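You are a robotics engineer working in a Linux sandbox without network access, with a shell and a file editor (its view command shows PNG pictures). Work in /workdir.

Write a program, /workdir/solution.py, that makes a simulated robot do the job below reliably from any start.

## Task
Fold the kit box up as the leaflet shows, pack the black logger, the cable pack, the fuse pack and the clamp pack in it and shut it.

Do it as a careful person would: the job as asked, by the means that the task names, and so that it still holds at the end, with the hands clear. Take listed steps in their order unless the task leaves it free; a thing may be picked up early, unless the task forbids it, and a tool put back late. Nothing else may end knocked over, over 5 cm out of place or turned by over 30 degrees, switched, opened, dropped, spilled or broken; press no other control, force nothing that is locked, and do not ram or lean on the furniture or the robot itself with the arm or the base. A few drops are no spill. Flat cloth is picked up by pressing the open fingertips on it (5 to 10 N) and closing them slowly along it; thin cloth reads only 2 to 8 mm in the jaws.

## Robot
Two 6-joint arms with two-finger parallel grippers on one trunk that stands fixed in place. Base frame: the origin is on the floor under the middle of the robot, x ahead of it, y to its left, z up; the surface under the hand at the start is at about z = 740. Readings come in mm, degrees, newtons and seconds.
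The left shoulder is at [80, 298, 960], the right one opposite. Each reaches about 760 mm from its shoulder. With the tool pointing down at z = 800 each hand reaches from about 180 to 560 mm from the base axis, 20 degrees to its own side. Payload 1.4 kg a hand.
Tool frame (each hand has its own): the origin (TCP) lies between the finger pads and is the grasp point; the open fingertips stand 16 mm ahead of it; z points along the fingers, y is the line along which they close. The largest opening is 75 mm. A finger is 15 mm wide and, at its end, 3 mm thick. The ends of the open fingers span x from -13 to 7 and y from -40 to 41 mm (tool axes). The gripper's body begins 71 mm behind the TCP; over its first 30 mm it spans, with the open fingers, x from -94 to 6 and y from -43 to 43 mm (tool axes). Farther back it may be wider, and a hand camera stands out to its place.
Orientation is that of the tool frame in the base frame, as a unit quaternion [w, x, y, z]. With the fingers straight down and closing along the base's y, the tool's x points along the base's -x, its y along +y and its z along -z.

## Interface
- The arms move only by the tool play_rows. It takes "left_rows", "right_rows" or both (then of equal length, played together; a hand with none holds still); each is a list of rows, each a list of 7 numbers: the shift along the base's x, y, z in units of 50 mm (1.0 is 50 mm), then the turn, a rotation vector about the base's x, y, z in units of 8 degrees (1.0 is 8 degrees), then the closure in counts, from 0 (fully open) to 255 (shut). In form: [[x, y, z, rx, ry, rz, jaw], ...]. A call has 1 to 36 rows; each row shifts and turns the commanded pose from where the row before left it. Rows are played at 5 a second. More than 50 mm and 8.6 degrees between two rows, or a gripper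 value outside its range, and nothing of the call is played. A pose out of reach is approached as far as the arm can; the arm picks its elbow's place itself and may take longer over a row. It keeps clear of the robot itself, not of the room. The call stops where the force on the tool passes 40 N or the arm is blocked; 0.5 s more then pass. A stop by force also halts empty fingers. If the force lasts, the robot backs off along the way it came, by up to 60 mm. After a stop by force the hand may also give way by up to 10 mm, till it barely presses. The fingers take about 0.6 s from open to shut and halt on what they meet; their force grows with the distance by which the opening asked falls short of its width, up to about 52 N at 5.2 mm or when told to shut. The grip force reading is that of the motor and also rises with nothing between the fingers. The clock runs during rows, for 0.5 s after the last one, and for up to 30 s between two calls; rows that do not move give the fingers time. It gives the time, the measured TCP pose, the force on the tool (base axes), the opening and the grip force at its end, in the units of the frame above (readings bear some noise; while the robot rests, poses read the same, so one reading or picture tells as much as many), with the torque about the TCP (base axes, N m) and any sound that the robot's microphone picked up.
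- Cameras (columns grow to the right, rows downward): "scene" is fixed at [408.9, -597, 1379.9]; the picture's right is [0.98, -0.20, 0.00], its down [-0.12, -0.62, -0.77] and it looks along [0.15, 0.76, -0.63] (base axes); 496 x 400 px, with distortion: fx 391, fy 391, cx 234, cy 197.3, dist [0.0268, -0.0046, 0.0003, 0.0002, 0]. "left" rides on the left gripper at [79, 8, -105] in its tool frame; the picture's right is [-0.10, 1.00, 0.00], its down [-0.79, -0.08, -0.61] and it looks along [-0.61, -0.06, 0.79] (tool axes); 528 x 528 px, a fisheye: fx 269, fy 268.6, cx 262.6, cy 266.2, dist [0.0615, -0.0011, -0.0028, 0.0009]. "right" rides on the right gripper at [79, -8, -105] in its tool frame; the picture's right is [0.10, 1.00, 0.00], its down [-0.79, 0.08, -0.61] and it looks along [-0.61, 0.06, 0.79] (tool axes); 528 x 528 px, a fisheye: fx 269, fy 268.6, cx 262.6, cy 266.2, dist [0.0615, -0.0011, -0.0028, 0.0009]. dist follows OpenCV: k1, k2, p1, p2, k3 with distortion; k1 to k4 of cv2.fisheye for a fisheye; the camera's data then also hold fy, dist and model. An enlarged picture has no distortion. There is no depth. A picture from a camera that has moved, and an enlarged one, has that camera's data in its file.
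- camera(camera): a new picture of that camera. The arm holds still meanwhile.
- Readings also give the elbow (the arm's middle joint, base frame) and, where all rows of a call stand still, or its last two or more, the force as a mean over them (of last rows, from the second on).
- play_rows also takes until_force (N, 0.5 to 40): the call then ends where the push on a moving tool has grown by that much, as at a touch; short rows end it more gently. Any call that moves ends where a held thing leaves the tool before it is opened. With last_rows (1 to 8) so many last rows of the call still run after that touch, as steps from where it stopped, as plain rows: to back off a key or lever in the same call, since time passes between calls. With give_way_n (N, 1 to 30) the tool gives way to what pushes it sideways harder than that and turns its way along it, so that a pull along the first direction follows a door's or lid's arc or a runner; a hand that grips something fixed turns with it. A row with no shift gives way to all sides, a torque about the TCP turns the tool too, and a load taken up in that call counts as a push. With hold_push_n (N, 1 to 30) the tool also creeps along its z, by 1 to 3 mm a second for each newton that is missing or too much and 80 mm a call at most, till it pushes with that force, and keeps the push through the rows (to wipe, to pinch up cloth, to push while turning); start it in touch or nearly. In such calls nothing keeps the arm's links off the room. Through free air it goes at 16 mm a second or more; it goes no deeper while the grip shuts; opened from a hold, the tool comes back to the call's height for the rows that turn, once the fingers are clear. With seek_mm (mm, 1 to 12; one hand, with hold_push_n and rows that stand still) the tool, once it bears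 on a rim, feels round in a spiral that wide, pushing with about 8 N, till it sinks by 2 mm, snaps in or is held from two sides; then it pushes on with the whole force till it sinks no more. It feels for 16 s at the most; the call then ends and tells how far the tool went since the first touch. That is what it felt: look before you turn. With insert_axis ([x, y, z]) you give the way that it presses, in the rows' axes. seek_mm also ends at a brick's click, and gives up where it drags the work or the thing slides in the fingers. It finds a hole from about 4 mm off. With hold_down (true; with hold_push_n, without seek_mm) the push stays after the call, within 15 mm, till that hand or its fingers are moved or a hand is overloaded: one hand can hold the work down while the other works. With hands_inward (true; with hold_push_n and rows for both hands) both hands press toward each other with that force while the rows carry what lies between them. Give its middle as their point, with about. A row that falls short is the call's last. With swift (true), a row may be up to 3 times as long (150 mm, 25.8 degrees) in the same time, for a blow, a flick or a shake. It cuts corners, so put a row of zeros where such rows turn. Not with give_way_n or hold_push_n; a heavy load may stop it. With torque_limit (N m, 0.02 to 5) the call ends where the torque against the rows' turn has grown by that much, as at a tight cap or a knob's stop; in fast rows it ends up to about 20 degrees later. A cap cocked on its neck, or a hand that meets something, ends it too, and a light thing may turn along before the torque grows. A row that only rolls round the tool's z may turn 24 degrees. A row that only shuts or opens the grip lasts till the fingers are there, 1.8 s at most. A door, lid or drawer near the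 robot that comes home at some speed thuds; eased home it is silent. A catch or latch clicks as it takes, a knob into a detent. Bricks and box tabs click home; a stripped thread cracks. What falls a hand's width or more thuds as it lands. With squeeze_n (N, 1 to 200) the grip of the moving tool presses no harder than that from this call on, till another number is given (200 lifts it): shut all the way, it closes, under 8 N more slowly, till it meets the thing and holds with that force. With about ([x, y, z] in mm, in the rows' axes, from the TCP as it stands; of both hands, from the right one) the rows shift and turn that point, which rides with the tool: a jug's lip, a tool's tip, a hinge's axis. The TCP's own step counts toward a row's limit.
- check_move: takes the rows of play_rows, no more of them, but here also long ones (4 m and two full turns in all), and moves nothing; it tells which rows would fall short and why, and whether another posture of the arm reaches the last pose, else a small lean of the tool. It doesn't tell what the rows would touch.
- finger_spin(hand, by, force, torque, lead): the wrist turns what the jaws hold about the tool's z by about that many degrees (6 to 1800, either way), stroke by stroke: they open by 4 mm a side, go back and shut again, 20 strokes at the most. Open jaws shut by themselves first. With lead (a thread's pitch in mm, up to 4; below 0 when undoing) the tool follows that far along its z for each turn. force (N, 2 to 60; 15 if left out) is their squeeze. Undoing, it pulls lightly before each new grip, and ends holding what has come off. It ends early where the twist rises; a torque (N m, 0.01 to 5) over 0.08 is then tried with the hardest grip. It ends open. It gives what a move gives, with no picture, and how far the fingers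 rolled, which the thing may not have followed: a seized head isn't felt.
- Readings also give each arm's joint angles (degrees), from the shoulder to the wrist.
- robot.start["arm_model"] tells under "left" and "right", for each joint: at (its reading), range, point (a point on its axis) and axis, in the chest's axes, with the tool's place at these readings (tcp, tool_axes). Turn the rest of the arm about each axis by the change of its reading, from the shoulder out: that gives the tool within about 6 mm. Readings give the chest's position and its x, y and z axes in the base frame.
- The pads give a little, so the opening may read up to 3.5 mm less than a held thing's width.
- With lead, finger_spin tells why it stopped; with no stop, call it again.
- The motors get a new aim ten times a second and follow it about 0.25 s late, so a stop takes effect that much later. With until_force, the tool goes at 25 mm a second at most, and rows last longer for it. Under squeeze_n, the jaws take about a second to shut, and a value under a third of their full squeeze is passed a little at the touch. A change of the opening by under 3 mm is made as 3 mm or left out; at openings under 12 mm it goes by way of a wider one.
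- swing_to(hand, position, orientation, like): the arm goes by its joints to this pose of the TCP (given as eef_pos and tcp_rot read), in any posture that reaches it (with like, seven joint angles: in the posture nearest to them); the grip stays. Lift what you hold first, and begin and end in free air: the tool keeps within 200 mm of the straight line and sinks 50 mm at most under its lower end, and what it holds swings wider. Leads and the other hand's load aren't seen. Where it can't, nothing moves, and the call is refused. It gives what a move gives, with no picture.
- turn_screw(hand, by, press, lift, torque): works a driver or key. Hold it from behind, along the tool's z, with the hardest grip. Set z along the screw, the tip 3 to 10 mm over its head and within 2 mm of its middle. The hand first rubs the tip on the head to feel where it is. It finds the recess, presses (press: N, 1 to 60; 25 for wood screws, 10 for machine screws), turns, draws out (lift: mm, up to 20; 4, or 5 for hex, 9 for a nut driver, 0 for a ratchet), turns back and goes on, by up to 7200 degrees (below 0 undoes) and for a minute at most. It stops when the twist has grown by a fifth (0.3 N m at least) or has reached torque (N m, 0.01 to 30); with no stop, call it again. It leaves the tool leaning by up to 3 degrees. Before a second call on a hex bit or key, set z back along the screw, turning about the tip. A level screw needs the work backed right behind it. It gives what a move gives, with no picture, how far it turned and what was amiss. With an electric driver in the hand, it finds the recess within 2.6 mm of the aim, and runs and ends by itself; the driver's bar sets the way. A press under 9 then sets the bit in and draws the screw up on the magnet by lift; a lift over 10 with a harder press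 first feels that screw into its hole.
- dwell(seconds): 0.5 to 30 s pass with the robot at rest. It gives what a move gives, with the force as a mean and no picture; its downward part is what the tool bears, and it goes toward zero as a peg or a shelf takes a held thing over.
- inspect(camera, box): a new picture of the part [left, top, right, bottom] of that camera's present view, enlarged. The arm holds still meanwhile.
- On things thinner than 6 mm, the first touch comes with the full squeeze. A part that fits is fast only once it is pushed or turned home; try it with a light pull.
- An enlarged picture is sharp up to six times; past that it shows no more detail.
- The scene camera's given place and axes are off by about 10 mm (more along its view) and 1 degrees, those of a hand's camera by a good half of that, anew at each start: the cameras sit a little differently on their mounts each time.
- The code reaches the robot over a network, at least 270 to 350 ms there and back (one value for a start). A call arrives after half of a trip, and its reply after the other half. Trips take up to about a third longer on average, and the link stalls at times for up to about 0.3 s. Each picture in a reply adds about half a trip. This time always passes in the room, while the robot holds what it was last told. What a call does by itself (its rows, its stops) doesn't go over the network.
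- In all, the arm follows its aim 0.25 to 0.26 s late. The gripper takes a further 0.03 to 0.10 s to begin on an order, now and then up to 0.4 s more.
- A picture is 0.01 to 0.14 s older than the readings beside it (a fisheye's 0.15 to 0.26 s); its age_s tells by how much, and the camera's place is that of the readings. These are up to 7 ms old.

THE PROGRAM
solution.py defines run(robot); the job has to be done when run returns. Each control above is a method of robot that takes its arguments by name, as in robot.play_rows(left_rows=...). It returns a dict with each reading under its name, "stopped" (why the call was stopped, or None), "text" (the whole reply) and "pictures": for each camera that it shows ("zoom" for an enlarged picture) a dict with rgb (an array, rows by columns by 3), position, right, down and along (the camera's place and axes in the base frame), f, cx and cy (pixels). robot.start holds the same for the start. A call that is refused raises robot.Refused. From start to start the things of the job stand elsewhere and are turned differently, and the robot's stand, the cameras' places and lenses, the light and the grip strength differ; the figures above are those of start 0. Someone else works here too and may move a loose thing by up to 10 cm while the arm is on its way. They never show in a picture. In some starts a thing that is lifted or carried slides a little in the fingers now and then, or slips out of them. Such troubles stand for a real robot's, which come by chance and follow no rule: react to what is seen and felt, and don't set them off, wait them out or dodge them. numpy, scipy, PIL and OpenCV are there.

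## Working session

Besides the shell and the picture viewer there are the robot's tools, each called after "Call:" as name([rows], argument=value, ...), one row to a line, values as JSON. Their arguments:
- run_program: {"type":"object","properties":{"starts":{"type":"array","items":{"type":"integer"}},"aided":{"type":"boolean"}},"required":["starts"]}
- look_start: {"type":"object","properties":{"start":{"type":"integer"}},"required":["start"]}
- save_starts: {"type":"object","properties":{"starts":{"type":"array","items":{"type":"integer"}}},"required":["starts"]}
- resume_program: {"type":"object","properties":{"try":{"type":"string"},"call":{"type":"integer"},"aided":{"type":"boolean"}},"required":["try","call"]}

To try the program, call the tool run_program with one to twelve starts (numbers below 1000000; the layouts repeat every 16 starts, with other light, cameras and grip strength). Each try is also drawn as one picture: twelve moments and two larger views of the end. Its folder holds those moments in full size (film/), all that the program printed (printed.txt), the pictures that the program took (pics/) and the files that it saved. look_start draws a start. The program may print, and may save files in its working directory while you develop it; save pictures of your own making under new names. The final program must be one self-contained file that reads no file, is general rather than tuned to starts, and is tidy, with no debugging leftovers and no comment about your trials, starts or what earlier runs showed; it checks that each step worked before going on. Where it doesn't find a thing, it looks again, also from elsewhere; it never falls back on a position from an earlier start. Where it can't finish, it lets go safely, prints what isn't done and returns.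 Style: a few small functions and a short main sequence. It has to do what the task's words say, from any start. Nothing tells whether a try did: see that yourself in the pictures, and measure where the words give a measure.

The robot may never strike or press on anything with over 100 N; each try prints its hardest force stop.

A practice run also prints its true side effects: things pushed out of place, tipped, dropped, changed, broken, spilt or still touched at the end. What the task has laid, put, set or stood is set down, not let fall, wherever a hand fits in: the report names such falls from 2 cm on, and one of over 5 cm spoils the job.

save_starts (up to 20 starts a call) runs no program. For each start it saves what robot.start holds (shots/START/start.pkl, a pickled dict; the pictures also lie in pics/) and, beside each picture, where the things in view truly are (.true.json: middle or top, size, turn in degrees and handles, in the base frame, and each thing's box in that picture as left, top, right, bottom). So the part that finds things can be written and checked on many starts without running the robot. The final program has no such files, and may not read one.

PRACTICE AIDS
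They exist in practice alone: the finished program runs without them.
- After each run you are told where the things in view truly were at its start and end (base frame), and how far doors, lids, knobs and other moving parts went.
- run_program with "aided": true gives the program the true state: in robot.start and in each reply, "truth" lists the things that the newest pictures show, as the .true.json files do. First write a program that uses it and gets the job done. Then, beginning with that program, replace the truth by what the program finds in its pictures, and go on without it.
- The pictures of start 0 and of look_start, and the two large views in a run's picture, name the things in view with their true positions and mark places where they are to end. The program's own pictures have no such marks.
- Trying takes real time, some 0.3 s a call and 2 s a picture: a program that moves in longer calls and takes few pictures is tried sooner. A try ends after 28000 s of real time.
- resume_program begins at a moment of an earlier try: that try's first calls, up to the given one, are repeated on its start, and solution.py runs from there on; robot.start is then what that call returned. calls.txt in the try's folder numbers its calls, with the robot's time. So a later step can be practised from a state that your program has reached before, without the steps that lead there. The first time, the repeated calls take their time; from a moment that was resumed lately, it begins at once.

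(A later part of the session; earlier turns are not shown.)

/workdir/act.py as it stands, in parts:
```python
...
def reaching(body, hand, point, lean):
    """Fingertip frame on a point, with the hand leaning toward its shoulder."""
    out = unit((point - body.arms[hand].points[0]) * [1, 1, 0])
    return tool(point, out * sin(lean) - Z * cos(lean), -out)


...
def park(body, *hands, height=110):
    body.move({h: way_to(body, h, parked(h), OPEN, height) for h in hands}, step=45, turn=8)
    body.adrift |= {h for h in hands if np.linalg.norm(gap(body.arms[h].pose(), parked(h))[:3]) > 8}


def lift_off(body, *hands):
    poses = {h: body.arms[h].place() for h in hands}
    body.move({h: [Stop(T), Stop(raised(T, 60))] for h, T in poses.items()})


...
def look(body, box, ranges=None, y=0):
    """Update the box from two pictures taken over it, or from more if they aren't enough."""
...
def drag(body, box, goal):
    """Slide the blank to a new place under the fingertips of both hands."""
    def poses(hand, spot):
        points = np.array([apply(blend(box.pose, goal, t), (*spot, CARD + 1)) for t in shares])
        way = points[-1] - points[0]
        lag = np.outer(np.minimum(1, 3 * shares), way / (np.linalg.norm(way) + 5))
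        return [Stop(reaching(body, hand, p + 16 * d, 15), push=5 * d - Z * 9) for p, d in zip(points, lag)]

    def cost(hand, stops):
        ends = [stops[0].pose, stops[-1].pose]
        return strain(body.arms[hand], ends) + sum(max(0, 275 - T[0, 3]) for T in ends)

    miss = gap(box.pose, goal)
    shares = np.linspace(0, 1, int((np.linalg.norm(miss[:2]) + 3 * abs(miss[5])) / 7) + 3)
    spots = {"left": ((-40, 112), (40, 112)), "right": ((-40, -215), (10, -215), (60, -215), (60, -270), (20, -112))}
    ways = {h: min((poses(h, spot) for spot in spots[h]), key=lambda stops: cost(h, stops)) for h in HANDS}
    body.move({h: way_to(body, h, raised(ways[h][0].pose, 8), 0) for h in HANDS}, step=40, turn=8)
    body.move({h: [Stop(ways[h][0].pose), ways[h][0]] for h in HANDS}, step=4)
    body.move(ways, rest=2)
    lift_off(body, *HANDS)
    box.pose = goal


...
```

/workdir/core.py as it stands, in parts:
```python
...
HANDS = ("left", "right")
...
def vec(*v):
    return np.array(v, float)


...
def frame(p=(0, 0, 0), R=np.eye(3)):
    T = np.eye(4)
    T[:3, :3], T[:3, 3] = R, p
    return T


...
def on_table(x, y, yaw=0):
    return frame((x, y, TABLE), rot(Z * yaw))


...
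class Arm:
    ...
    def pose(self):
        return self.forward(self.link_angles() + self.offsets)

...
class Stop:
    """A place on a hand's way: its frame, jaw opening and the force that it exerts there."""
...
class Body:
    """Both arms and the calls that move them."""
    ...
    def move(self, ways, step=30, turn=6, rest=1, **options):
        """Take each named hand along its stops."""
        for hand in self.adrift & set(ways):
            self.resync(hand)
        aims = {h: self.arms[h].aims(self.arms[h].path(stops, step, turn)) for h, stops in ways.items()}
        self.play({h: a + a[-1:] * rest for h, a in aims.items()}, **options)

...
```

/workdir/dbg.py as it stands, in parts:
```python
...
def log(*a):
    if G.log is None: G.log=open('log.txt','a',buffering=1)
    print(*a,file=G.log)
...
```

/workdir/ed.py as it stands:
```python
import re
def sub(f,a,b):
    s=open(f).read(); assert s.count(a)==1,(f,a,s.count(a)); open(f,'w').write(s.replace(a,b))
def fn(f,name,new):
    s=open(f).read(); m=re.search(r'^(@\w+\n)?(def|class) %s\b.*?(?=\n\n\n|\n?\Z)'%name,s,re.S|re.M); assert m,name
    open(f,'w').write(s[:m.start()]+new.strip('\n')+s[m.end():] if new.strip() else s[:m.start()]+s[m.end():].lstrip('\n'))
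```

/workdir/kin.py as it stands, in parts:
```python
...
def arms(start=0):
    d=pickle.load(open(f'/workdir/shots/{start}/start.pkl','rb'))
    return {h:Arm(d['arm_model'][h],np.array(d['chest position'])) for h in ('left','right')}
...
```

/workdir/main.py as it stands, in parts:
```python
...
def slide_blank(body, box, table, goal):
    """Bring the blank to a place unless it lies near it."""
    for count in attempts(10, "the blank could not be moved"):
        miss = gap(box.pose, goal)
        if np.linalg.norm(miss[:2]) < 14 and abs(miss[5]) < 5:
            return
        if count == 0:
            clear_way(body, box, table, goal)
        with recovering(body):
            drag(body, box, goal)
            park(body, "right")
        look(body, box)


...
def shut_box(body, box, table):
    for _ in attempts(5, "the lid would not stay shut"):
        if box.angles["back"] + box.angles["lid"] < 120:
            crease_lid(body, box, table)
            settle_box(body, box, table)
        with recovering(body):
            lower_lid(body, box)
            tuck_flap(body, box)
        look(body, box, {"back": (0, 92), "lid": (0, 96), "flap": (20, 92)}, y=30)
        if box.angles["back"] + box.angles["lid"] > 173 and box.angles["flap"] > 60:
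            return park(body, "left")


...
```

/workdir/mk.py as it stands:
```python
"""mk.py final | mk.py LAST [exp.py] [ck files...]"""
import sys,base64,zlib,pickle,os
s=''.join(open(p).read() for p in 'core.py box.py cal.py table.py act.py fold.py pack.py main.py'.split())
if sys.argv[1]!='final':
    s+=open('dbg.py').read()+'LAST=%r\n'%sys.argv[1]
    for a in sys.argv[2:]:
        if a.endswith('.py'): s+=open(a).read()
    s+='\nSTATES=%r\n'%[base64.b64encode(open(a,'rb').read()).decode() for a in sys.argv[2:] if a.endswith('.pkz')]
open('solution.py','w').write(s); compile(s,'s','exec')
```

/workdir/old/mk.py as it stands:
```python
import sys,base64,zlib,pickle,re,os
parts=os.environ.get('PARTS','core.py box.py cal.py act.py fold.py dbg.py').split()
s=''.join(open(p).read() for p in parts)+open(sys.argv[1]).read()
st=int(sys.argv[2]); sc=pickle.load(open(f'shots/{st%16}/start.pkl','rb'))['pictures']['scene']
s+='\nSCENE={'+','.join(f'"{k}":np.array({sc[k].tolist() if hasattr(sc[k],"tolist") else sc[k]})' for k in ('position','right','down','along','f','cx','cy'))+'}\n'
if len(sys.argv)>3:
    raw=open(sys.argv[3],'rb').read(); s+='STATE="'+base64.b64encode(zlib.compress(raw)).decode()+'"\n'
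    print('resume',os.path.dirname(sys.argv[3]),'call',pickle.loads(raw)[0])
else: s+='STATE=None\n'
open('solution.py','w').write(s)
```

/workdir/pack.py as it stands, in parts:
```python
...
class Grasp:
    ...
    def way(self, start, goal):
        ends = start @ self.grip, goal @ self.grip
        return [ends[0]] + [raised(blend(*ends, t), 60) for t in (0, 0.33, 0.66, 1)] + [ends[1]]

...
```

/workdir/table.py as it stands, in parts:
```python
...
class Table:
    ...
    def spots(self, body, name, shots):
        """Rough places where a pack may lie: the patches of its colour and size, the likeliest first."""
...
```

View /workdir/v/a.png

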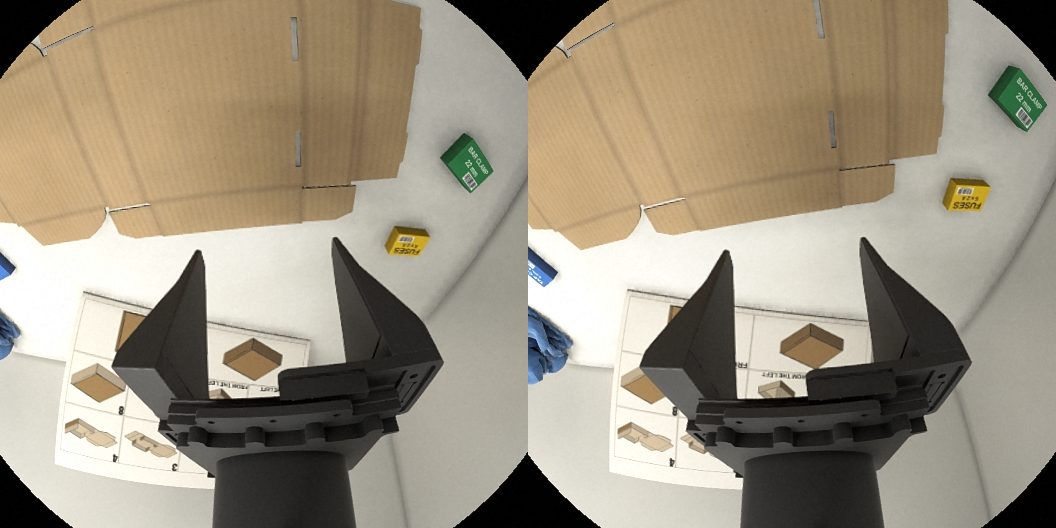

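```bash
cd /workdir && cat > e1.py <<'EOF'
_m2=Body.move
def _m3(self,ways,*a,**k):
    _m2(self,ways,*a,**k)
    if sys._getframe(1).f_code.co_name=='drag':
        log('   ',*['%s cmd%s got%s F%s'%(h[0],s[-1].pose[:3,3].round(),self.arms[h].pose()[:3,3].round(),vec(*self.reply[h+'_contact_force']).round()) for h,s in ways.items()])
Body.move=_m3
def experiment(body,box,table):
    for g in ((385,138,0),(360,138,0)):
        drag(body,box,on_table(*g)); park(body,'right'); look(body,box)
EOF
python3 mk.py lay e1.py runs/101_start12/ck_0057.pkz && echo BUILT
```

```text
BUILT
```

Call:
resume_program(try="runs/101_start12", call=57, aided=true)

```text
start 12: the program ran to its end; ended at 160 s after 18 calls; force stops 0; side effects: none; picture: runs/102_start12/film.png
truly, at the start (base frame, mm): kit box middle [343.0, 138.0, 741.0], turned -171.0 degrees; black logger middle [287.0, -247.0, 749.0], turned 137.0 degrees; kit box inside top [344.0, 136.0, 743.0], turned -171.0 degrees; cable pack middle [540.0, -244.0, 749.0], turned -158.0 degrees; fuse pack middle [481.0, 389.0, 748.0], turned -91.0 degrees; clamp pack middle [361.0, 420.0, 749.0], turned 62.0 degrees; kit box right back ear middle [247.0, 10.0, 741.0], turned to 0.0 degrees (shut 90.0, open 0.0); kit box right lid wing middle [275.0, -97.0, 741.0], turned to 0.0 degrees (shut 90.0, open 0.0); kit box back wall middle [361.0, 28.0, 741.0], turned to -0.0 degrees (shut 90.0, open 0.0); kit box lid middle [379.0, -76.0, 741.0], turned to 0.0 degrees (shut 90.0, open 0.0); kit box wall top middle [321.0, 275.0, 741.0], turned to -0.0 degrees (shut 90.0, open 0.0); kit box inner wall middle [316.0, 302.0, 741.0], turned to 0.0 degrees (shut 90.0, open 0.0); kit box front wall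 middle [325.0, 248.0, 741.0], turned to -0.0 degrees (shut 90.0, open 0.0); kit box right side middle [229.0, 119.0, 741.0], turned to 0.0 degrees (shut 90.0, open 0.0); kit box right front ear middle [211.0, 230.0, 741.0], turned to -0.0 degrees (shut 90.0, open 0.0); kit box lid flap middle [395.0, -177.0, 741.0], turned to 0.0 degrees (shut 90.0, open 0.0)
truly, at the end (base frame, mm): kit box middle [358.0, 146.0, 742.0], turned -177.0 degrees; black logger middle [287.0, -247.0, 749.0], turned 137.0 degrees; kit box inside top [358.0, 145.0, 743.0], turned -177.0 degrees; cable pack middle [540.0, -244.0, 749.0], turned -158.0 degrees; fuse pack middle [481.0, 389.0, 748.0], turned -91.0 degrees; clamp pack middle [361.0, 420.0, 749.0], turned 62.0 degrees; kit box left side middle [474.0, 152.0, 742.0], turned to 0.0 degrees (shut 90.0, open 0.0); kit box front wall middle [353.0, 258.0, 742.0], turned to 0.0 degrees (shut 90.0, open 0.0); kit box left front ear middle [468.0, 264.0, 742.0], turned to 0.1 degrees (shut 90.0, open 0.0); kit box wall top middle [351.0, 286.0, 742.0], turned to 0.4 degrees (shut 90.0, open 0.0); kit box inner wall middle [350.0, 313.0, 742.0], turned to -0.0 degrees (shut 90.0, open 0.0); kit box back wall middle [363.0, 35.0, 742.0], turned to -0.1 degrees (shut 90.0, open 0.0); kit box left back ear middle [479.0, 41.0, 742.0], turned to -0.0 degrees (shut 90.0, open 0.0); kit box right side middle [242.0, 141.0, 742.0], turned to 0.0 degrees (shut 90.0, open 0.0); kit box right front ear middle [237.0, 253.0, 742.0], turned to 0.1 degrees (shut 90.0, open 0.0); kit box lid flap middle [372.0, -172.0, 742.0], turned to 0.1 degrees (shut 90.0, open 0.0)
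truly, parts that move: kit box right back ear turns from 90 (shut) to 0 (open) degrees: 0 at the start, 0 to 0 on the way, 0 at the end; kit box right lid wing turns from 90 (shut) to 0 (open) degrees: 0 at the start, 0 to 0.1 on the way, 0.1 at the end; kit box back wall turns from 90 (shut) to 0 (open) degrees: -0 at the start, -0.1 to -0 on the way, -0.1 at the end; kit box lid turns from 90 (shut) to 0 (open) degrees: 0 at the start, 0 to 0.1 on the way, 0 at the end; kit box wall top turns from 90 (shut) to 0 (open) degrees: -0 at the start, -0 to 0.4 on the way, 0.4 at the end; kit box inner wall turns from 90 (shut) to 0 (open) degrees: 0 at the start, 0 to 0 on the way, -0 at the end; kit box front wall turns from 90 (shut) to 0 (open) degrees: -0 at the start, -0 to -0 on the way, 0 at the end; kit box right side turns from 90 (shut) to 0 (open) degrees: 0 at the start, 0 to 0 on the way, 0 at the end
DONE lay 75
```

```bash
cd /workdir && cat runs/102_start12/log.txt | cut -c1-220
```

```text
resumed 57 lay
    l cmd[397. 247. 752.] got[393. 248. 748.] F[-1. -1.  1.] r cmd[346. -86. 752.] got[341. -91. 748.] F[ 0. -0.  1.]
    l cmd[397. 247. 744.] got[395. 248. 745.] F[-0. -0. 12.] r cmd[346. -86. 744.] got[343. -91. 744.] F[-0.  1. 12.]
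    l cmd[438. 252. 744.] got[409. 252. 743.] F[-8. -1. 13.] r cmd[344. -67. 744.] got[340. -81. 744.] F[-1. -6. 12.]
57 drag  
62 look  (376 137 3)/(374 145 4)  a98
    l cmd[411. 251. 752.] got[407. 249. 749.] F[ 0. -1.  1.] r cmd[347. -80. 752.] got[341. -84. 749.] F[0. 1. 2.]
    l cmd[411. 251. 744.] got[409. 250. 745.] F[ 1.  0. 11.] r cmd[347. -80. 744.] got[343. -84. 744.] F[ 0.  1. 12.]
    l cmd[389. 249. 744.] got[393. 251. 745.] F[4. 0. 6.] r cmd[307. -76. 744.] got[309. -75. 746.] F[5. 1. 7.]
66 drag  
71 look  (360 138 1)/(358 146 3)  a98
```

```bash
cd /workdir && python3 - <<'EOF'
from ed import *
sub('act.py','''        return [Stop(reaching(body, hand, p + 16 * d, 15), push=5 * d - Z * 9) for p, d in zip(points, lag)]''',
'''        return [Stop(reaching(body, hand, p + 10 * d, 15), push=5 * d - Z * 9) for p, d in zip(points, lag)]''')
sub('act.py','''    ways = {h: min((poses(h, spot) for spot in spots[h]), key=lambda stops: cost(h, stops)) for h in HANDS}
''','''    spots = {h: min(spots[h], key=lambda spot: cost(h, poses(h, spot))) for h in HANDS}
    ways = {h: poses(h, spots[h]) for h in HANDS}
''')
sub('act.py','''    body.move(ways, rest=2)
    lift_off(body, *HANDS)
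    box.pose = goal
''','''    ends = {h: body.arms[h].pose()[:3, 3] + (goal - box.pose)[:3] @ (*spots[h], 0, 1) for h in HANDS}
    for _ in range(4):
        body.move(ways, step=8, rest=2)
        lags = {h: np.clip(ends[h] - body.arms[h].pose()[:3, 3], -20, 20) * [1, 1, 0] for h in HANDS}
        if max(map(np.linalg.norm, lags.values())) < 4:
            break
        ways = {h: [Stop(frame(lags[h]) @ way[-1].pose, push=way[-1].push)] for h, way in ways.items()}
    lift_off(body, *HANDS)
    box.pose = goal
''')
sub('main.py','''        if np.linalg.norm(miss[:2]) < 14 and abs(miss[5]) < 5:
            return
        if count == 0:''','''        if np.linalg.norm(miss[:2]) < 14 + 2 * count and abs(miss[5]) < 5 + count / 2:
            return
        if count == 0:''')
EOF
cat > e1.py <<'EOF'
_m2=Body.move
def _m3(self,ways,*a,**k):
    _m2(self,ways,*a,**k)
    if sys._getframe(1).f_code.co_name=='drag':
        log('   ',*['%s cmd%s got%s'%(h[0],s[-1].pose[:2,3].round(),self.arms[h].pose()[:2,3].round()) for h,s in ways.items()])
Body.move=_m3
def experiment(body,box,table):
    for g in ((385,138,0),(360,120,-10),(400,138,5)):
        drag(body,box,on_table(*g)); park(body,'right'); look(body,box)
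EOF
python3 mk.py lay e1.py runs/101_start12/ck_0057.pkz && echo BUILT
```

```text
BUILT
```

Call:
resume_program(try="runs/101_start12", call=57, aided=true)

```text
start 12: the program ran to its end; ended at 194 s after 33 calls; force stops 0; side effects: none; picture: runs/103_start12/film.png
truly, at the start (base frame, mm): kit box middle [343.0, 138.0, 741.0], turned -171.0 degrees; black logger middle [287.0, -247.0, 749.0], turned 137.0 degrees; kit box inside top [344.0, 136.0, 743.0], turned -171.0 degrees; cable pack middle [540.0, -244.0, 749.0], turned -158.0 degrees; fuse pack middle [481.0, 389.0, 748.0], turned -91.0 degrees; clamp pack middle [361.0, 420.0, 749.0], turned 62.0 degrees; kit box right back ear middle [247.0, 10.0, 741.0], turned to 0.0 degrees (shut 90.0, open 0.0); kit box right lid wing middle [275.0, -97.0, 741.0], turned to 0.0 degrees (shut 90.0, open 0.0); kit box back wall middle [361.0, 28.0, 741.0], turned to -0.0 degrees (shut 90.0, open 0.0); kit box lid middle [379.0, -76.0, 741.0], turned to 0.0 degrees (shut 90.0, open 0.0); kit box wall top middle [321.0, 275.0, 741.0], turned to -0.0 degrees (shut 90.0, open 0.0); kit box inner wall middle [316.0, 302.0, 741.0], turned to 0.0 degrees (shut 90.0, open 0.0); kit box front wall middle [325.0, 248.0, 741.0], turned to -0.0 degrees (shut 90.0, open 0.0); kit box right side middle [229.0, 119.0, 741.0], turned to 0.0 degrees (shut 90.0, open 0.0); kit box right front ear middle [211.0, 230.0, 741.0], turned to -0.0 degrees (shut 90.0, open 0.0); kit box lid flap middle [395.0, -177.0, 741.0], turned to 0.0 degrees (shut 90.0, open 0.0)
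truly, at the end (base frame, mm): kit box middle [398.0, 148.0, 742.0], turned -176.0 degrees; black logger middle [287.0, -247.0, 749.0], turned 137.0 degrees; kit box inside top [398.0, 146.0, 743.0], turned -176.0 degrees; cable pack middle [540.0, -244.0, 749.0], turned -158.0 degrees; fuse pack middle [481.0, 389.0, 748.0], turned -91.0 degrees; clamp pack middle [361.0, 420.0, 749.0], turned 62.0 degrees; kit box left side middle [513.0, 155.0, 742.0], turned to 0.0 degrees (shut 90.0, open 0.0); kit box front wall middle [391.0, 259.0, 742.0], turned to -0.0 degrees (shut 90.0, open 0.0); kit box left front ear middle [506.0, 268.0, 742.0], turned to 0.1 degrees (shut 90.0, open 0.0); kit box wall top middle [389.0, 287.0, 742.0], turned to 0.4 degrees (shut 90.0, open 0.0); kit box inner wall middle [387.0, 314.0, 742.0], turned to -0.0 degrees (shut 90.0, open 0.0); kit box back wall middle [405.0, 37.0, 742.0], turned to -0.0 degrees (shut 90.0, open 0.0); kit box left back ear middle [520.0, 45.0, 742.0], turned to 0.0 degrees (shut 90.0, open 0.0); kit box right side middle [282.0, 141.0, 742.0], turned to 0.0 degrees (shut 90.0, open 0.0); kit box right front ear middle [275.0, 253.0, 742.0], turned to 0.1 degrees (shut 90.0, open 0.0); kit box right back ear middle [289.0, 30.0, 742.0], turned to 0.0 degrees (shut 90.0, open 0.0)
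truly, parts that move: kit box right back ear turns from 90 (shut) to 0 (open) degrees: 0 at the start, 0 to 0 on the way, 0 at the end; kit box right lid wing turns from 90 (shut) to 0 (open) degrees: 0 at the start, 0 to 0.2 on the way, 0.2 at the end; kit box back wall turns from 90 (shut) to 0 (open) degrees: -0 at the start, -0.1 to -0 on the way, -0 at the end; kit box lid turns from 90 (shut) to 0 (open) degrees: 0 at the start, 0 to 0.1 on the way, 0 at the end; kit box wall top turns from 90 (shut) to 0 (open) degrees: -0 at the start, -0 to 0.4 on the way, 0.4 at the end; kit box inner wall turns from 90 (shut) to 0 (open) degrees: 0 at the start, 0 to 0 on the way, -0 at the end; kit box front wall turns from 90 (shut) to 0 (open) degrees: -0 at the start, -0 to -0 on the way, -0 at the end; kit box right side turns from 90 (shut) to 0 (open) degrees: 0 at the start, 0 to 0 on the way, 0 at the end
DONE lay 90
```

```bash
cd /workdir && cat runs/103_start12/log.txt | cut -c1-220
```

```text
resumed 57 lay
    l cmd[397. 247.] got[393. 248.] r cmd[346. -86.] got[341. -91.]
    l cmd[397. 247.] got[395. 248.] r cmd[346. -86.] got[343. -91.]
    l cmd[433. 251.] got[402. 251.] r cmd[344. -71.] got[341. -85.]
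    l cmd[453. 251.] got[410. 252.] r cmd[345. -68.] got[341. -82.]
    l cmd[467. 250.] got[416. 252.] r cmd[346. -68.] got[342. -80.]
    l cmd[474. 249.] got[421. 252.] r cmd[346. -70.] got[345. -78.]
57 drag  
65 look  (387 137 1)/(385 146 2)  a98
    l cmd[345. 248.] got[339. 249.] r cmd[400. -78.] got[396. -81.]
    l cmd[345. 248.] got[342. 248.] r cmd[400. -78.] got[398. -80.]
    l cmd[337. 231.] got[336. 234.] r cmd[323. -96.] got[328. -97.]
69 drag  
74 look  (368 119 -6)/(367 128 -4)  a98
    l cmd[340. 235.] got[337. 236.] r cmd[306. -90.] got[302. -94.]
    l cmd[340. 235.] got[337. 235.] r cmd[306. -90.] got[305. -91.]
    l cmd[356. 252.] got[354. 249.] r cmd[388. -78.] got[370. -87.]
    l cmd[349. 249.] got[355. 249.] r cmd[395. -72.] got[375. -84.]
    l cmd[342. 246.] got[355. 249.] r cmd[398. -68.] got[374. -84.]
    l cmd[335. 243.] got[352. 250.] r cmd[401. -65.] got[380. -82.]
78 drag  
86 look  (399 139 2)/(398 148 4)  a98
```

```bash
cd /workdir && python3 - <<'EOF'
from ed import *
sub('main.py','box.angles["flap"] > 60:','box.angles["flap"] > 45:')
EOF
python3 mk.py shut && echo BUILT
```

```text
BUILT
```

Call:
run_program(starts=[0,1,2,3,4,5,6,7,8,9,10,11], aided=true)

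```text
start 0: the program ran to its end; ended at 1504 s after 541 calls; force stops 0; side effects: none; picture: runs/104_start0/film.png
truly, at the start (base frame, mm): kit box middle [523.0, 170.0, 741.0], turned -173.0 degrees; black logger middle [376.0, -225.0, 749.0], turned -36.0 degrees; kit box inside top [524.0, 168.0, 743.0], turned -173.0 degrees; cable pack middle [596.0, -217.0, 749.0], turned 20.0 degrees; fuse pack middle [368.0, 373.0, 748.0], turned 26.0 degrees; clamp pack middle [637.0, 454.0, 749.0], turned 5.0 degrees; kit box right lid wing middle [444.0, -61.0, 741.0], turned to 0.0 degrees (shut 90.0, open 0.0); kit box right back ear middle [421.0, 47.0, 741.0], turned to 0.0 degrees (shut 90.0, open 0.0); kit box right front ear middle [395.0, 268.0, 741.0], turned to -0.0 degrees (shut 90.0, open 0.0); kit box lid middle [549.0, -46.0, 741.0], turned to 0.0 degrees (shut 90.0, open 0.0); kit box right side middle [408.0, 157.0, 741.0], turned to 0.0 degrees (shut 90.0, open 0.0); kit box lid flap middle [560.0, -147.0, 741.0], turned to 0.0 degrees (shut 90.0, open 0.0); kit box back wall middle [536.0, 60.0, 741.0], turned to -0.0 degrees (shut 90.0, open 0.0); kit box wall top middle [507.0, 308.0, 741.0], turned to -0.0 degrees (shut 90.0, open 0.0); kit box front wall middle [511.0, 281.0, 741.0], turned to -0.0 degrees (shut 90.0, open 0.0); kit box inner wall middle [504.0, 336.0, 741.0], turned to -0.0 degrees (shut 90.0, open 0.0)
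truly, at the end (base frame, mm): kit box middle [391.0, 29.0, 741.0], turned -171.0 degrees; kit box inside top [391.0, 28.0, 743.0], turned -171.0 degrees; kit box wall top middle [377.0, 112.0, 791.0], turned to 88.4 degrees (shut 90.0, open 0.0); kit box front wall middle [377.0, 115.0, 766.0], turned to 89.4 degrees (shut 90.0, open 0.0); kit box right front ear middle [316.0, 102.0, 766.0], turned to 89.6 degrees (shut 90.0, open 0.0); kit box inner wall middle [378.0, 108.0, 767.0], turned to 90.8 degrees (shut 90.0, open 0.0); kit box lid flap middle [379.0, 104.0, 767.0], turned to 86.1 degrees (shut 90.0, open 0.0); kit box right back ear middle [341.0, -63.0, 766.0], turned to 89.4 degrees (shut 90.0, open 0.0); folded blue t-shirt middle [507.0, -486.0, 769.0], turned -89.0 degrees; kit box back wall middle [405.0, -57.0, 766.0], turned to 87.5 degrees (shut 90.0, open 0.0); folded blue t-shirt middle [524.0, -481.0, 749.0], turned -91.0 degrees; kit box lid middle [392.0, 22.0, 789.0], turned to 93.7 degrees (shut 90.0, open 0.0); kit box right side middle [300.0, 15.0, 766.0], turned to 89.6 degrees (shut 90.0, open 0.0); kit box right lid wing middle [307.0, 11.0, 770.0], turned to 94.5 degrees (shut 90.0, open 0.0); kit box left lid wing middle [475.0, 39.0, 770.0], turned to 95.4 degrees (shut 90.0, open 0.0); kit box left side middle [481.0, 44.0, 766.0], turned to 89.9 degrees (shut 90.0, open 0.0)
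truly, parts that move: kit box right lid wing turns from 90 (shut) to 0 (open) degrees: 0 at the start, -1.2 to 160 on the way, 94.5 at the end; kit box right back ear turns from 90 (shut) to 0 (open) degrees: 0 at the start, -1.9 to 165.7 on the way, 89.4 at the end; kit box right front ear turns from 90 (shut) to 0 (open) degrees: -0 at the start, -1.3 to 165.3 on the way, 89.6 at the end; kit box lid turns from 90 (shut) to 0 (open) degrees: 0 at the start, -0.8 to 93.7 on the way, 93.7 at the end; kit box right side turns from 90 (shut) to 0 (open) degrees: 0 at the start, 0 to 135.9 on the way, 89.6 at the end; kit box lid flap turns from 90 (shut) to 0 (open) degrees: 0 at the start, -14.9 to 141.7 on the way, 86.1 at the end; kit box back wall turns from 90 (shut) to 0 (open) degrees: -0 at the start, -4.2 to 90.5 on the way, 87.5 at the end; kit box wall top turns from 90 (shut) to 0 (open) degrees: -0 at the start, -0 to 97.8 on the way, 88.4 at the end
DONE shut 541

start 1: the program ran to its end; ended at 1381 s after 487 calls; force stops 0; side effects: none; picture: runs/104_start1/film.png
truly, at the start (base frame, mm): kit box middle [454.0, 86.0, 741.0], turned 172.0 degrees; black logger middle [383.0, -314.0, 749.0], turned -25.0 degrees; kit box inside top [454.0, 84.0, 743.0], turned 172.0 degrees; cable pack middle [532.0, -316.0, 749.0], turned -177.0 degrees; fuse pack middle [395.0, 336.0, 748.0], turned 119.0 degrees; clamp pack middle [639.0, 270.0, 749.0], turned -58.0 degrees; kit box right lid wing middle [317.0, -117.0, 741.0], turned to 0.0 degrees (shut 90.0, open 0.0); kit box right front ear middle [355.0, 214.0, 741.0], turned to -0.0 degrees (shut 90.0, open 0.0); kit box right side middle [339.0, 102.0, 741.0], turned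 to 0.0 degrees (shut 90.0, open 0.0); kit box right back ear middle [323.0, -7.0, 741.0], turned to 0.0 degrees (shut 90.0, open 0.0); kit box lid middle [423.0, -129.0, 741.0], turned to 0.0 degrees (shut 90.0, open 0.0); kit box front wall middle [470.0, 196.0, 741.0], turned to -0.0 degrees (shut 90.0, open 0.0); kit box wall top middle [474.0, 224.0, 741.0], turned to -0.0 degrees (shut 90.0, open 0.0); kit box back wall middle [438.0, -24.0, 741.0], turned to -0.0 degrees (shut 90.0, open 0.0); kit box inner wall middle [478.0, 251.0, 741.0], turned to -0.0 degrees (shut 90.0, open 0.0); kit box lid flap middle [408.0, -230.0, 741.0], turned to 0.0 degrees (shut 90.0, open 0.0)
truly, at the end (base frame, mm): kit box middle [370.0, 39.0, 741.0], turned -171.0 degrees; kit box inside top [370.0, 37.0, 743.0], turned -171.0 degrees; kit box wall top middle [356.0, 121.0, 791.0], turned to 88.5 degrees (shut 90.0, open 0.0); kit box right front ear middle [295.0, 111.0, 766.0], turned to 89.6 degrees (shut 90.0, open 0.0); kit box front wall middle [356.0, 125.0, 766.0], turned to 89.4 degrees (shut 90.0, open 0.0); kit box inner wall middle [357.0, 118.0, 767.0], turned to 90.6 degrees (shut 90.0, open 0.0); kit box lid flap middle [358.0, 113.0, 767.0], turned to 86.0 degrees (shut 90.0, open 0.0); kit box right back ear middle [320.0, -54.0, 766.0], turned to 89.4 degrees (shut 90.0, open 0.0); folded blue t-shirt middle [457.0, -536.0, 769.0], turned -89.0 degrees; kit box back wall middle [384.0, -47.0, 766.0], turned to 87.5 degrees (shut 90.0, open 0.0); kit box lid middle [371.0, 32.0, 789.0], turned to 93.8 degrees (shut 90.0, open 0.0); folded blue t-shirt middle [474.0, -531.0, 749.0], turned -91.0 degrees; kit box right side middle [279.0, 24.0, 766.0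], turned to 89.6 degrees (shut 90.0, open 0.0); kit box right lid wing middle [286.0, 21.0, 770.0], turned to 92.4 degrees (shut 90.0, open 0.0); kit box left lid wing middle [455.0, 49.0, 770.0], turned to 95.3 degrees (shut 90.0, open 0.0); kit box left side middle [460.0, 54.0, 766.0], turned to 89.7 degrees (shut 90.0, open 0.0)
truly, parts that move: kit box right lid wing turns from 90 (shut) to 0 (open) degrees: 0 at the start, -2.4 to 154.6 on the way, 92.4 at the end; kit box right front ear turns from 90 (shut) to 0 (open) degrees: -0 at the start, -7.2 to 165.8 on the way, 89.6 at the end; kit box right side turns from 90 (shut) to 0 (open) degrees: 0 at the start, -0.1 to 140.3 on the way, 89.6 at the end; kit box right back ear turns from 90 (shut) to 0 (open) degrees: 0 at the start, -7.4 to 166.2 on the way, 89.4 at the end; kit box lid turns from 90 (shut) to 0 (open) degrees: 0 at the start, -0.8 to 94 on the way, 93.8 at the end; kit box front wall turns from 90 (shut) to 0 (open) degrees: -0 at the start, -0.9 to 90.6 on the way, 89.4 at the end; kit box wall top turns from 90 (shut) to 0 (open) degrees: -0 at the start, -0 to 97.5 on the way, 88.5 at the end; kit box back wall turns from 90 (shut) to 0 (open) degrees: -0 at the start, -1.3 to 90.3 on the way, 87.5 at the end
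DONE shut 487

start 2: the program ran to its end; ended at 1434 s after 502 calls; force stops 0; side effects: none; picture: runs/104_start2/film.png
truly, at the start (base frame, mm): kit box middle [436.0, 92.0, 741.0], turned -161.0 degrees; black logger middle [360.0, -265.0, 749.0], turned 119.0 degrees; kit box inside top [436.0, 91.0, 743.0], turned -161.0 degrees; cable pack middle [669.0, -349.0, 749.0], turned -16.0 degrees; fuse pack middle [467.0, 374.0, 748.0], turned 107.0 degrees; clamp pack middle [586.0, 285.0, 749.0], turned -28.0 degrees; kit box right back ear middle [363.0, -51.0, 741.0], turned to 0.0 degrees (shut 90.0, open 0.0); kit box right lid wing middle [409.0, -151.0, 741.0], turned to 0.0 degrees (shut 90.0, open 0.0); kit box right side middle [326.0, 54.0, 741.0], turned to 0.0 degrees (shut 90.0, open 0.0); kit box right front ear middle [289.0, 160.0, 741.0], turned to -0.0 degrees (shut 90.0, open 0.0); kit box back wall middle [473.0, -13.0, 741.0], turned to -0.0 degrees (shut 90.0, open 0.0); kit box lid middle [508.0, -112.0, 741.0], turned to 0.0 degrees (shut 90.0, open 0.0); kit box front wall middle [399.0, 197.0, 741.0], turned to -0.0 degrees (shut 90.0, open 0.0); kit box wall top middle [389.0, 224.0, 741.0], turned to -0.0 degrees (shut 90.0, open 0.0); kit box inner wall middle [380.0, 250.0, 741.0], turned to -0.0 degrees (shut 90.0, open 0.0); kit box lid flap middle [542.0, -208.0, 741.0], turned to 0.0 degrees (shut 90.0, open 0.0)
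truly, at the end (base frame, mm): kit box middle [376.0, 29.0, 741.0], turned -170.0 degrees; kit box inside top [377.0, 27.0, 743.0], turned -170.0 degrees; kit box wall top middle [362.0, 111.0, 791.0], turned to 88.8 degrees (shut 90.0, open 0.0); kit box front wall middle [362.0, 115.0, 766.0], turned to 89.4 degrees (shut 90.0, open 0.0); kit box right front ear middle [301.0, 101.0, 766.0], turned to 89.6 degrees (shut 90.0, open 0.0); kit box inner wall middle [363.0, 108.0, 767.0], turned to 90.4 degrees (shut 90.0, open 0.0); kit box lid flap middle [364.0, 103.0, 766.0], turned to 85.7 degrees (shut 90.0, open 0.0); kit box right back ear middle [327.0, -64.0, 766.0], turned to 89.7 degrees (shut 90.0, open 0.0); kit box back wall middle [391.0, -57.0, 766.0], turned to 87.5 degrees (shut 90.0, open 0.0); kit box lid middle [378.0, 22.0, 788.0], turned to 94.0 degrees (shut 90.0, open 0.0); kit box right side middle [286.0, 13.0, 766.0], turned to 89.6 degrees (shut 90.0, open 0.0); kit box right lid wing middle [291.0, 10.0, 769.0], turned to 88.9 degrees (shut 90.0, open 0.0); folded blue t-shirt middle [457.0, -586.0, 769.0], turned -89.0 degrees; folded blue t-shirt middle [474.0, -581.0, 749.0], turned -91.0 degrees; kit box left lid wing middle [461.0, 39.0, 769.0], turned to 96.0 degrees (shut 90.0, open 0.0); kit box left side middle [467.0, 45.0, 766.0], turned to 89.6 degrees (shut 90.0, open 0.0)
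truly, parts that move: kit box right back ear turns from 90 (shut) to 0 (open) degrees: 0 at the start, -7 to 166.6 on the way, 89.7 at the end; kit box right lid wing turns from 90 (shut) to 0 (open) degrees: 0 at the start, -2.2 to 149.2 on the way, 88.9 at the end; kit box right side turns from 90 (shut) to 0 (open) degrees: 0 at the start, -0.3 to 140 on the way, 89.6 at the end; kit box right front ear turns from 90 (shut) to 0 (open) degrees: -0 at the start, -7 to 165.4 on the way, 89.6 at the end; kit box back wall turns from 90 (shut) to 0 (open) degrees: -0 at the start, -1.1 to 90.5 on the way, 87.5 at the end; kit box lid turns from 90 (shut) to 0 (open) degrees: 0 at the start, -0.8 to 94.1 on the way, 94 at the end; kit box front wall turns from 90 (shut) to 0 (open) degrees: -0 at the start, -1.6 to 90.5 on the way, 89.4 at the end; kit box wall top turns from 90 (shut) to 0 (open) degrees: -0 at the start, -0 to 97.9 on the way, 88.8 at the end
DONE shut 502

start 3: the program ran to its end; ended at 1404 s after 510 calls; force stops 0; side effects: none; picture: runs/104_start3/film.png
truly, at the start (base frame, mm): kit box middle [416.0, 49.0, 741.0], turned 132.0 degrees; black logger middle [327.0, -356.0, 749.0], turned 165.0 degrees; kit box inside top [415.0, 48.0, 743.0], turned 132.0 degrees; cable pack middle [573.0, -333.0, 749.0], turned 0.0 degrees; fuse pack middle [496.0, 299.0, 748.0], turned 165.0 degrees; clamp pack middle [359.0, 284.0, 749.0], turned 56.0 degrees; kit box right side middle [338.0, 136.0, 741.0], turned to 0.0 degrees (shut 90.0, open 0.0); kit box right back ear middle [256.0, 61.0, 741.0], turned to 0.0 degrees (shut 90.0, open 0.0); kit box left lid wing middle [323.0, -177.0, 741.0], turned to 0.0 degrees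 (shut 90.0, open 0.0); kit box lid middle [255.0, -96.0, 741.0], turned to -0.0 degrees (shut 90.0, open 0.0); kit box right front ear middle [422.0, 211.0, 741.0], turned to -0.0 degrees (shut 90.0, open 0.0); kit box lid flap middle [179.0, -164.0, 741.0], turned to 0.0 degrees (shut 90.0, open 0.0); kit box left back ear middle [412.0, -111.0, 741.0], turned to 0.0 degrees (shut 90.0, open 0.0); kit box back wall middle [334.0, -25.0, 741.0], turned to -0.0 degrees (shut 90.0, open 0.0); kit box front wall middle [499.0, 124.0, 741.0], turned to -0.0 degrees (shut 90.0, open 0.0); kit box right lid wing middle [181.0, -20.0, 741.0], turned to 0.0 degrees (shut 90.0, open 0.0)
truly, at the end (base frame, mm): kit box middle [377.0, 31.0, 741.0], turned -171.0 degrees; kit box inside top [377.0, 29.0, 743.0], turned -171.0 degrees; kit box wall top middle [364.0, 113.0, 791.0], turned to 88.7 degrees (shut 90.0, open 0.0); kit box right front ear middle [303.0, 104.0, 766.0], turned to 89.6 degrees (shut 90.0, open 0.0); kit box front wall middle [364.0, 117.0, 766.0], turned to 89.4 degrees (shut 90.0, open 0.0); kit box inner wall middle [365.0, 110.0, 767.0], turned to 90.5 degrees (shut 90.0, open 0.0); kit box lid flap middle [366.0, 105.0, 768.0], turned to 86.2 degrees (shut 90.0, open 0.0); kit box right back ear middle [327.0, -61.0, 766.0], turned to 89.4 degrees (shut 90.0, open 0.0); kit box back wall middle [391.0, -56.0, 766.0], turned to 87.5 degrees (shut 90.0, open 0.0); kit box lid middle [378.0, 24.0, 789.0], turned to 93.5 degrees (shut 90.0, open 0.0); folded blue t-shirt middle [407.0, -586.0, 769.0], turned -89.0 degrees; kit box right side middle [286.0, 17.0, 766.0], turned to 89.6 degrees (shut 90.0, open 0.0); kit box right lid wing middle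 [293.0, 14.0, 770.0], turned to 95.0 degrees (shut 90.0, open 0.0); folded blue t-shirt middle [424.0, -581.0, 749.0], turned -91.0 degrees; kit box left lid wing middle [462.0, 40.0, 770.0], turned to 95.9 degrees (shut 90.0, open 0.0); kit box left side middle [468.0, 45.0, 766.0], turned to 89.6 degrees (shut 90.0, open 0.0)
truly, parts that move: kit box right side turns from 90 (shut) to 0 (open) degrees: 0 at the start, -0.1 to 140.5 on the way, 89.6 at the end; kit box right back ear turns from 90 (shut) to 0 (open) degrees: 0 at the start, -8.1 to 166.2 on the way, 89.4 at the end; kit box left lid wing turns from 90 (shut) to 0 (open) degrees: 0 at the start, -1.7 to 161.2 on the way, 95.9 at the end; kit box lid turns from 90 (shut) to 0 (open) degrees: -0 at the start, -0.7 to 93.7 on the way, 93.5 at the end; kit box right front ear turns from 90 (shut) to 0 (open) degrees: -0 at the start, -8.2 to 165.7 on the way, 89.6 at the end; kit box lid flap turns from 90 (shut) to 0 (open) degrees: 0 at the start, -15.3 to 142.2 on the way, 86.2 at the end; kit box left back ear turns from 90 (shut) to 0 (open) degrees: 0 at the start, -25.7 to 164.2 on the way, 89.4 at the end; kit box back wall turns from 90 (shut) to 0 (open) degrees: -0 at the start, -1.2 to 90.5 on the way, 87.5 at the end
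DONE shut 510

start 4: the program ran to its end; ended at 1609 s after 603 calls; force stops 1, the hardest at 40 N; side effects: none; picture: runs/104_start4/film.png
truly, at the start (base frame, mm): kit box middle [344.0, 240.0, 741.0], turned -164.0 degrees; black logger middle [242.0, -141.0, 749.0], turned -90.0 degrees; kit box inside top [345.0, 239.0, 743.0], turned -164.0 degrees; cable pack middle [452.0, -201.0, 749.0], turned -13.0 degrees; fuse pack middle [381.0, 515.0, 748.0], turned -39.0 degrees; clamp pack middle [204.0, 436.0, 749.0], turned 12.0 degrees; kit box right lid wing middle [302.0, -1.0, 741.0], turned to 0.0 degrees (shut 90.0, open 0.0); kit box inner wall middle [299.0, 401.0, 741.0], turned to -0.0 degrees (shut 90.0, open 0.0); kit box right back ear middle [263.0, 102.0, 741.0], turned to 0.0 degrees (shut 90.0, open 0.0); kit box wall top middle [306.0, 374.0, 741.0], turned to -0.0 degrees (shut 90.0, open 0.0); kit box front wall middle [314.0, 348.0, 741.0], turned to -0.0 degrees (shut 90.0, open 0.0); kit box left front ear middle [425.0, 380.0, 741.0], turned to -0.0 degrees (shut 90.0, open 0.0); kit box lid middle [404.0, 31.0, 741.0], turned to 0.0 degrees (shut 90.0, open 0.0); kit box back wall middle [375.0, 133.0, 741.0], turned to -0.0 degrees (shut 90.0, open 0.0); kit box right front ear middle [202.0, 317.0, 741.0], turned to -0.0 degrees (shut 90.0, open 0.0); kit box right side middle [233.0, 209.0, 741.0], turned to 0.0 degrees (shut 90.0, open 0.0)
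truly, at the end (base frame, mm): kit box middle [382.0, 30.0, 741.0], turned -171.0 degrees; kit box inside top [382.0, 28.0, 743.0], turned -171.0 degrees; folded blue t-shirt middle [357.0, -436.0, 769.0], turned -89.0 degrees; folded blue t-shirt middle [374.0, -431.0, 749.0], turned -91.0 degrees; kit box wall top middle [369.0, 113.0, 791.0], turned to 86.6 degrees (shut 90.0, open 0.0); kit box right front ear middle [308.0, 103.0, 766.0], turned to 89.6 degrees (shut 90.0, open 0.0); kit box front wall middle [369.0, 116.0, 766.0], turned to 89.4 degrees (shut 90.0, open 0.0); kit box inner wall middle [370.0, 109.0, 767.0], turned to 92.5 degrees (shut 90.0, open 0.0); kit box lid flap middle [371.0, 104.0, 766.0], turned to 85.9 degrees (shut 90.0, open 0.0); kit box right back ear middle [332.0, -62.0, 766.0], turned to 89.4 degrees (shut 90.0, open 0.0); kit box back wall middle [396.0, -57.0, 766.0], turned to 87.5 degrees (shut 90.0, open 0.0); kit box lid middle [383.0, 23.0, 788.0], turned to 93.9 degrees (shut 90.0, open 0.0); kit box right side middle [292.0, 16.0, 766.0], turned to 89.6 degrees (shut 90.0, open 0.0); kit box right lid wing middle [299.0, 13.0, 769.0], turned to 95.1 degrees (shut 90.0, open 0.0); kit box left lid wing middle [468.0, 39.0, 769.0], turned to 93.0 degrees (shut 90.0, open 0.0); kit box left side middle [473.0, 44.0, 766.0], turned to 89.6 degrees (shut 90.0, open 0.0)
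truly, parts that move: kit box right lid wing turns from 90 (shut) to 0 (open) degrees: 0 at the start, -2.1 to 160 on the way, 95.1 at the end; kit box inner wall turns from 90 (shut) to 0 (open) degrees: -0 at the start, -0 to 109.9 on the way, 92.5 at the end; kit box right back ear turns from 90 (shut) to 0 (open) degrees: 0 at the start, -2.3 to 167 on the way, 89.4 at the end; kit box wall top turns from 90 (shut) to 0 (open) degrees: -0 at the start, -0 to 97.8 on the way, 86.6 at the end; kit box front wall turns from 90 (shut) to 0 (open) degrees: -0 at the start, -0.5 to 90.5 on the way, 89.4 at the end; kit box left front ear turns from 90 (shut) to 0 (open) degrees: -0 at the start, -24.1 to 162.2 on the way, 89.6 at the end; kit box lid turns from 90 (shut) to 0 (open) degrees: 0 at the start, -1 to 93.9 on the way, 93.9 at the end; kit box back wall turns from 90 (shut) to 0 (open) degrees: -0 at the start, -3.2 to 90.5 on the way, 87.5 at the end
DONE shut 603

start 5: the program ran to its end; ended at 1454 s after 509 calls; force stops 0; side effects: none; picture: runs/104_start5/film.png
truly, at the start (base frame, mm): kit box middle [400.0, 219.0, 741.0], turned -159.0 degrees; black logger middle [360.0, -154.0, 749.0], turned -137.0 degrees; kit box inside top [401.0, 218.0, 743.0], turned -159.0 degrees; cable pack middle [561.0, -184.0, 749.0], turned 24.0 degrees; fuse pack middle [475.0, 432.0, 748.0], turned -168.0 degrees; clamp pack middle [317.0, 485.0, 749.0], turned 112.0 degrees; kit box right front ear middle [252.0, 283.0, 741.0], turned to -0.0 degrees (shut 90.0, open 0.0); kit box right back ear middle [331.0, 74.0, 741.0], turned to 0.0 degrees (shut 90.0, open 0.0); kit box front wall middle [360.0, 323.0, 741.0], turned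 to -0.0 degrees (shut 90.0, open 0.0); kit box right side middle [292.0, 178.0, 741.0], turned to 0.0 degrees (shut 90.0, open 0.0); kit box wall top middle [350.0, 349.0, 741.0], turned to -0.0 degrees (shut 90.0, open 0.0); kit box inner wall middle [341.0, 375.0, 741.0], turned to -0.0 degrees (shut 90.0, open 0.0); kit box right lid wing middle [380.0, -25.0, 741.0], turned to 0.0 degrees (shut 90.0, open 0.0); kit box back wall middle [440.0, 115.0, 741.0], turned to -0.0 degrees (shut 90.0, open 0.0); kit box left front ear middle [468.0, 366.0, 741.0], turned to -0.0 degrees (shut 90.0, open 0.0); kit box lid middle [478.0, 16.0, 741.0], turned to 0.0 degrees (shut 90.0, open 0.0)
truly, at the end (base frame, mm): kit box middle [380.0, 20.0, 741.0], turned -173.0 degrees; kit box inside top [380.0, 18.0, 743.0], turned -173.0 degrees; kit box wall top middle [369.0, 103.0, 791.0], turned to 85.3 degrees (shut 90.0, open 0.0); folded blue t-shirt middle [457.0, -436.0, 769.0], turned -89.0 degrees; kit box right front ear middle [307.0, 95.0, 766.0], turned to 89.6 degrees (shut 90.0, open 0.0); kit box front wall middle [369.0, 106.0, 766.0], turned to 89.4 degrees (shut 90.0, open 0.0); kit box inner wall middle [370.0, 99.0, 767.0], turned to 93.9 degrees (shut 90.0, open 0.0); kit box lid flap middle [370.0, 95.0, 766.0], turned to 85.7 degrees (shut 90.0, open 0.0); folded blue t-shirt middle [474.0, -431.0, 749.0], turned -91.0 degrees; kit box right back ear middle [327.0, -71.0, 766.0], turned to 89.4 degrees (shut 90.0, open 0.0); kit box back wall middle [391.0, -67.0, 766.0], turned to 87.5 degrees (shut 90.0, open 0.0); kit box lid middle [381.0, 13.0, 788.0], turned to 94.1 degrees (shut 90.0, open 0.0); kit box right side middle [289.0, 8.0, 766.0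], turned to 89.6 degrees (shut 90.0, open 0.0); kit box right lid wing middle [295.0, 5.0, 769.0], turned to 93.1 degrees (shut 90.0, open 0.0); kit box left lid wing middle [465.0, 27.0, 769.0], turned to 94.1 degrees (shut 90.0, open 0.0); kit box left side middle [471.0, 32.0, 766.0], turned to 89.6 degrees (shut 90.0, open 0.0)
truly, parts that move: kit box right front ear turns from 90 (shut) to 0 (open) degrees: -0 at the start, -6.3 to 165.2 on the way, 89.6 at the end; kit box right back ear turns from 90 (shut) to 0 (open) degrees: 0 at the start, -6.5 to 166.1 on the way, 89.4 at the end; kit box front wall turns from 90 (shut) to 0 (open) degrees: -0 at the start, -0.2 to 90.6 on the way, 89.4 at the end; kit box right side turns from 90 (shut) to 0 (open) degrees: 0 at the start, -0.1 to 139.5 on the way, 89.6 at the end; kit box wall top turns from 90 (shut) to 0 (open) degrees: -0 at the start, -0 to 97.8 on the way, 85.3 at the end; kit box inner wall turns from 90 (shut) to 0 (open) degrees: -0 at the start, -0 to 109.8 on the way, 93.9 at the end; kit box right lid wing turns from 90 (shut) to 0 (open) degrees: 0 at the start, -2.2 to 156 on the way, 93.1 at the end; kit box back wall turns from 90 (shut) to 0 (open) degrees: -0 at the start, -4.2 to 90.5 on the way, 87.5 at the end
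DONE shut 509

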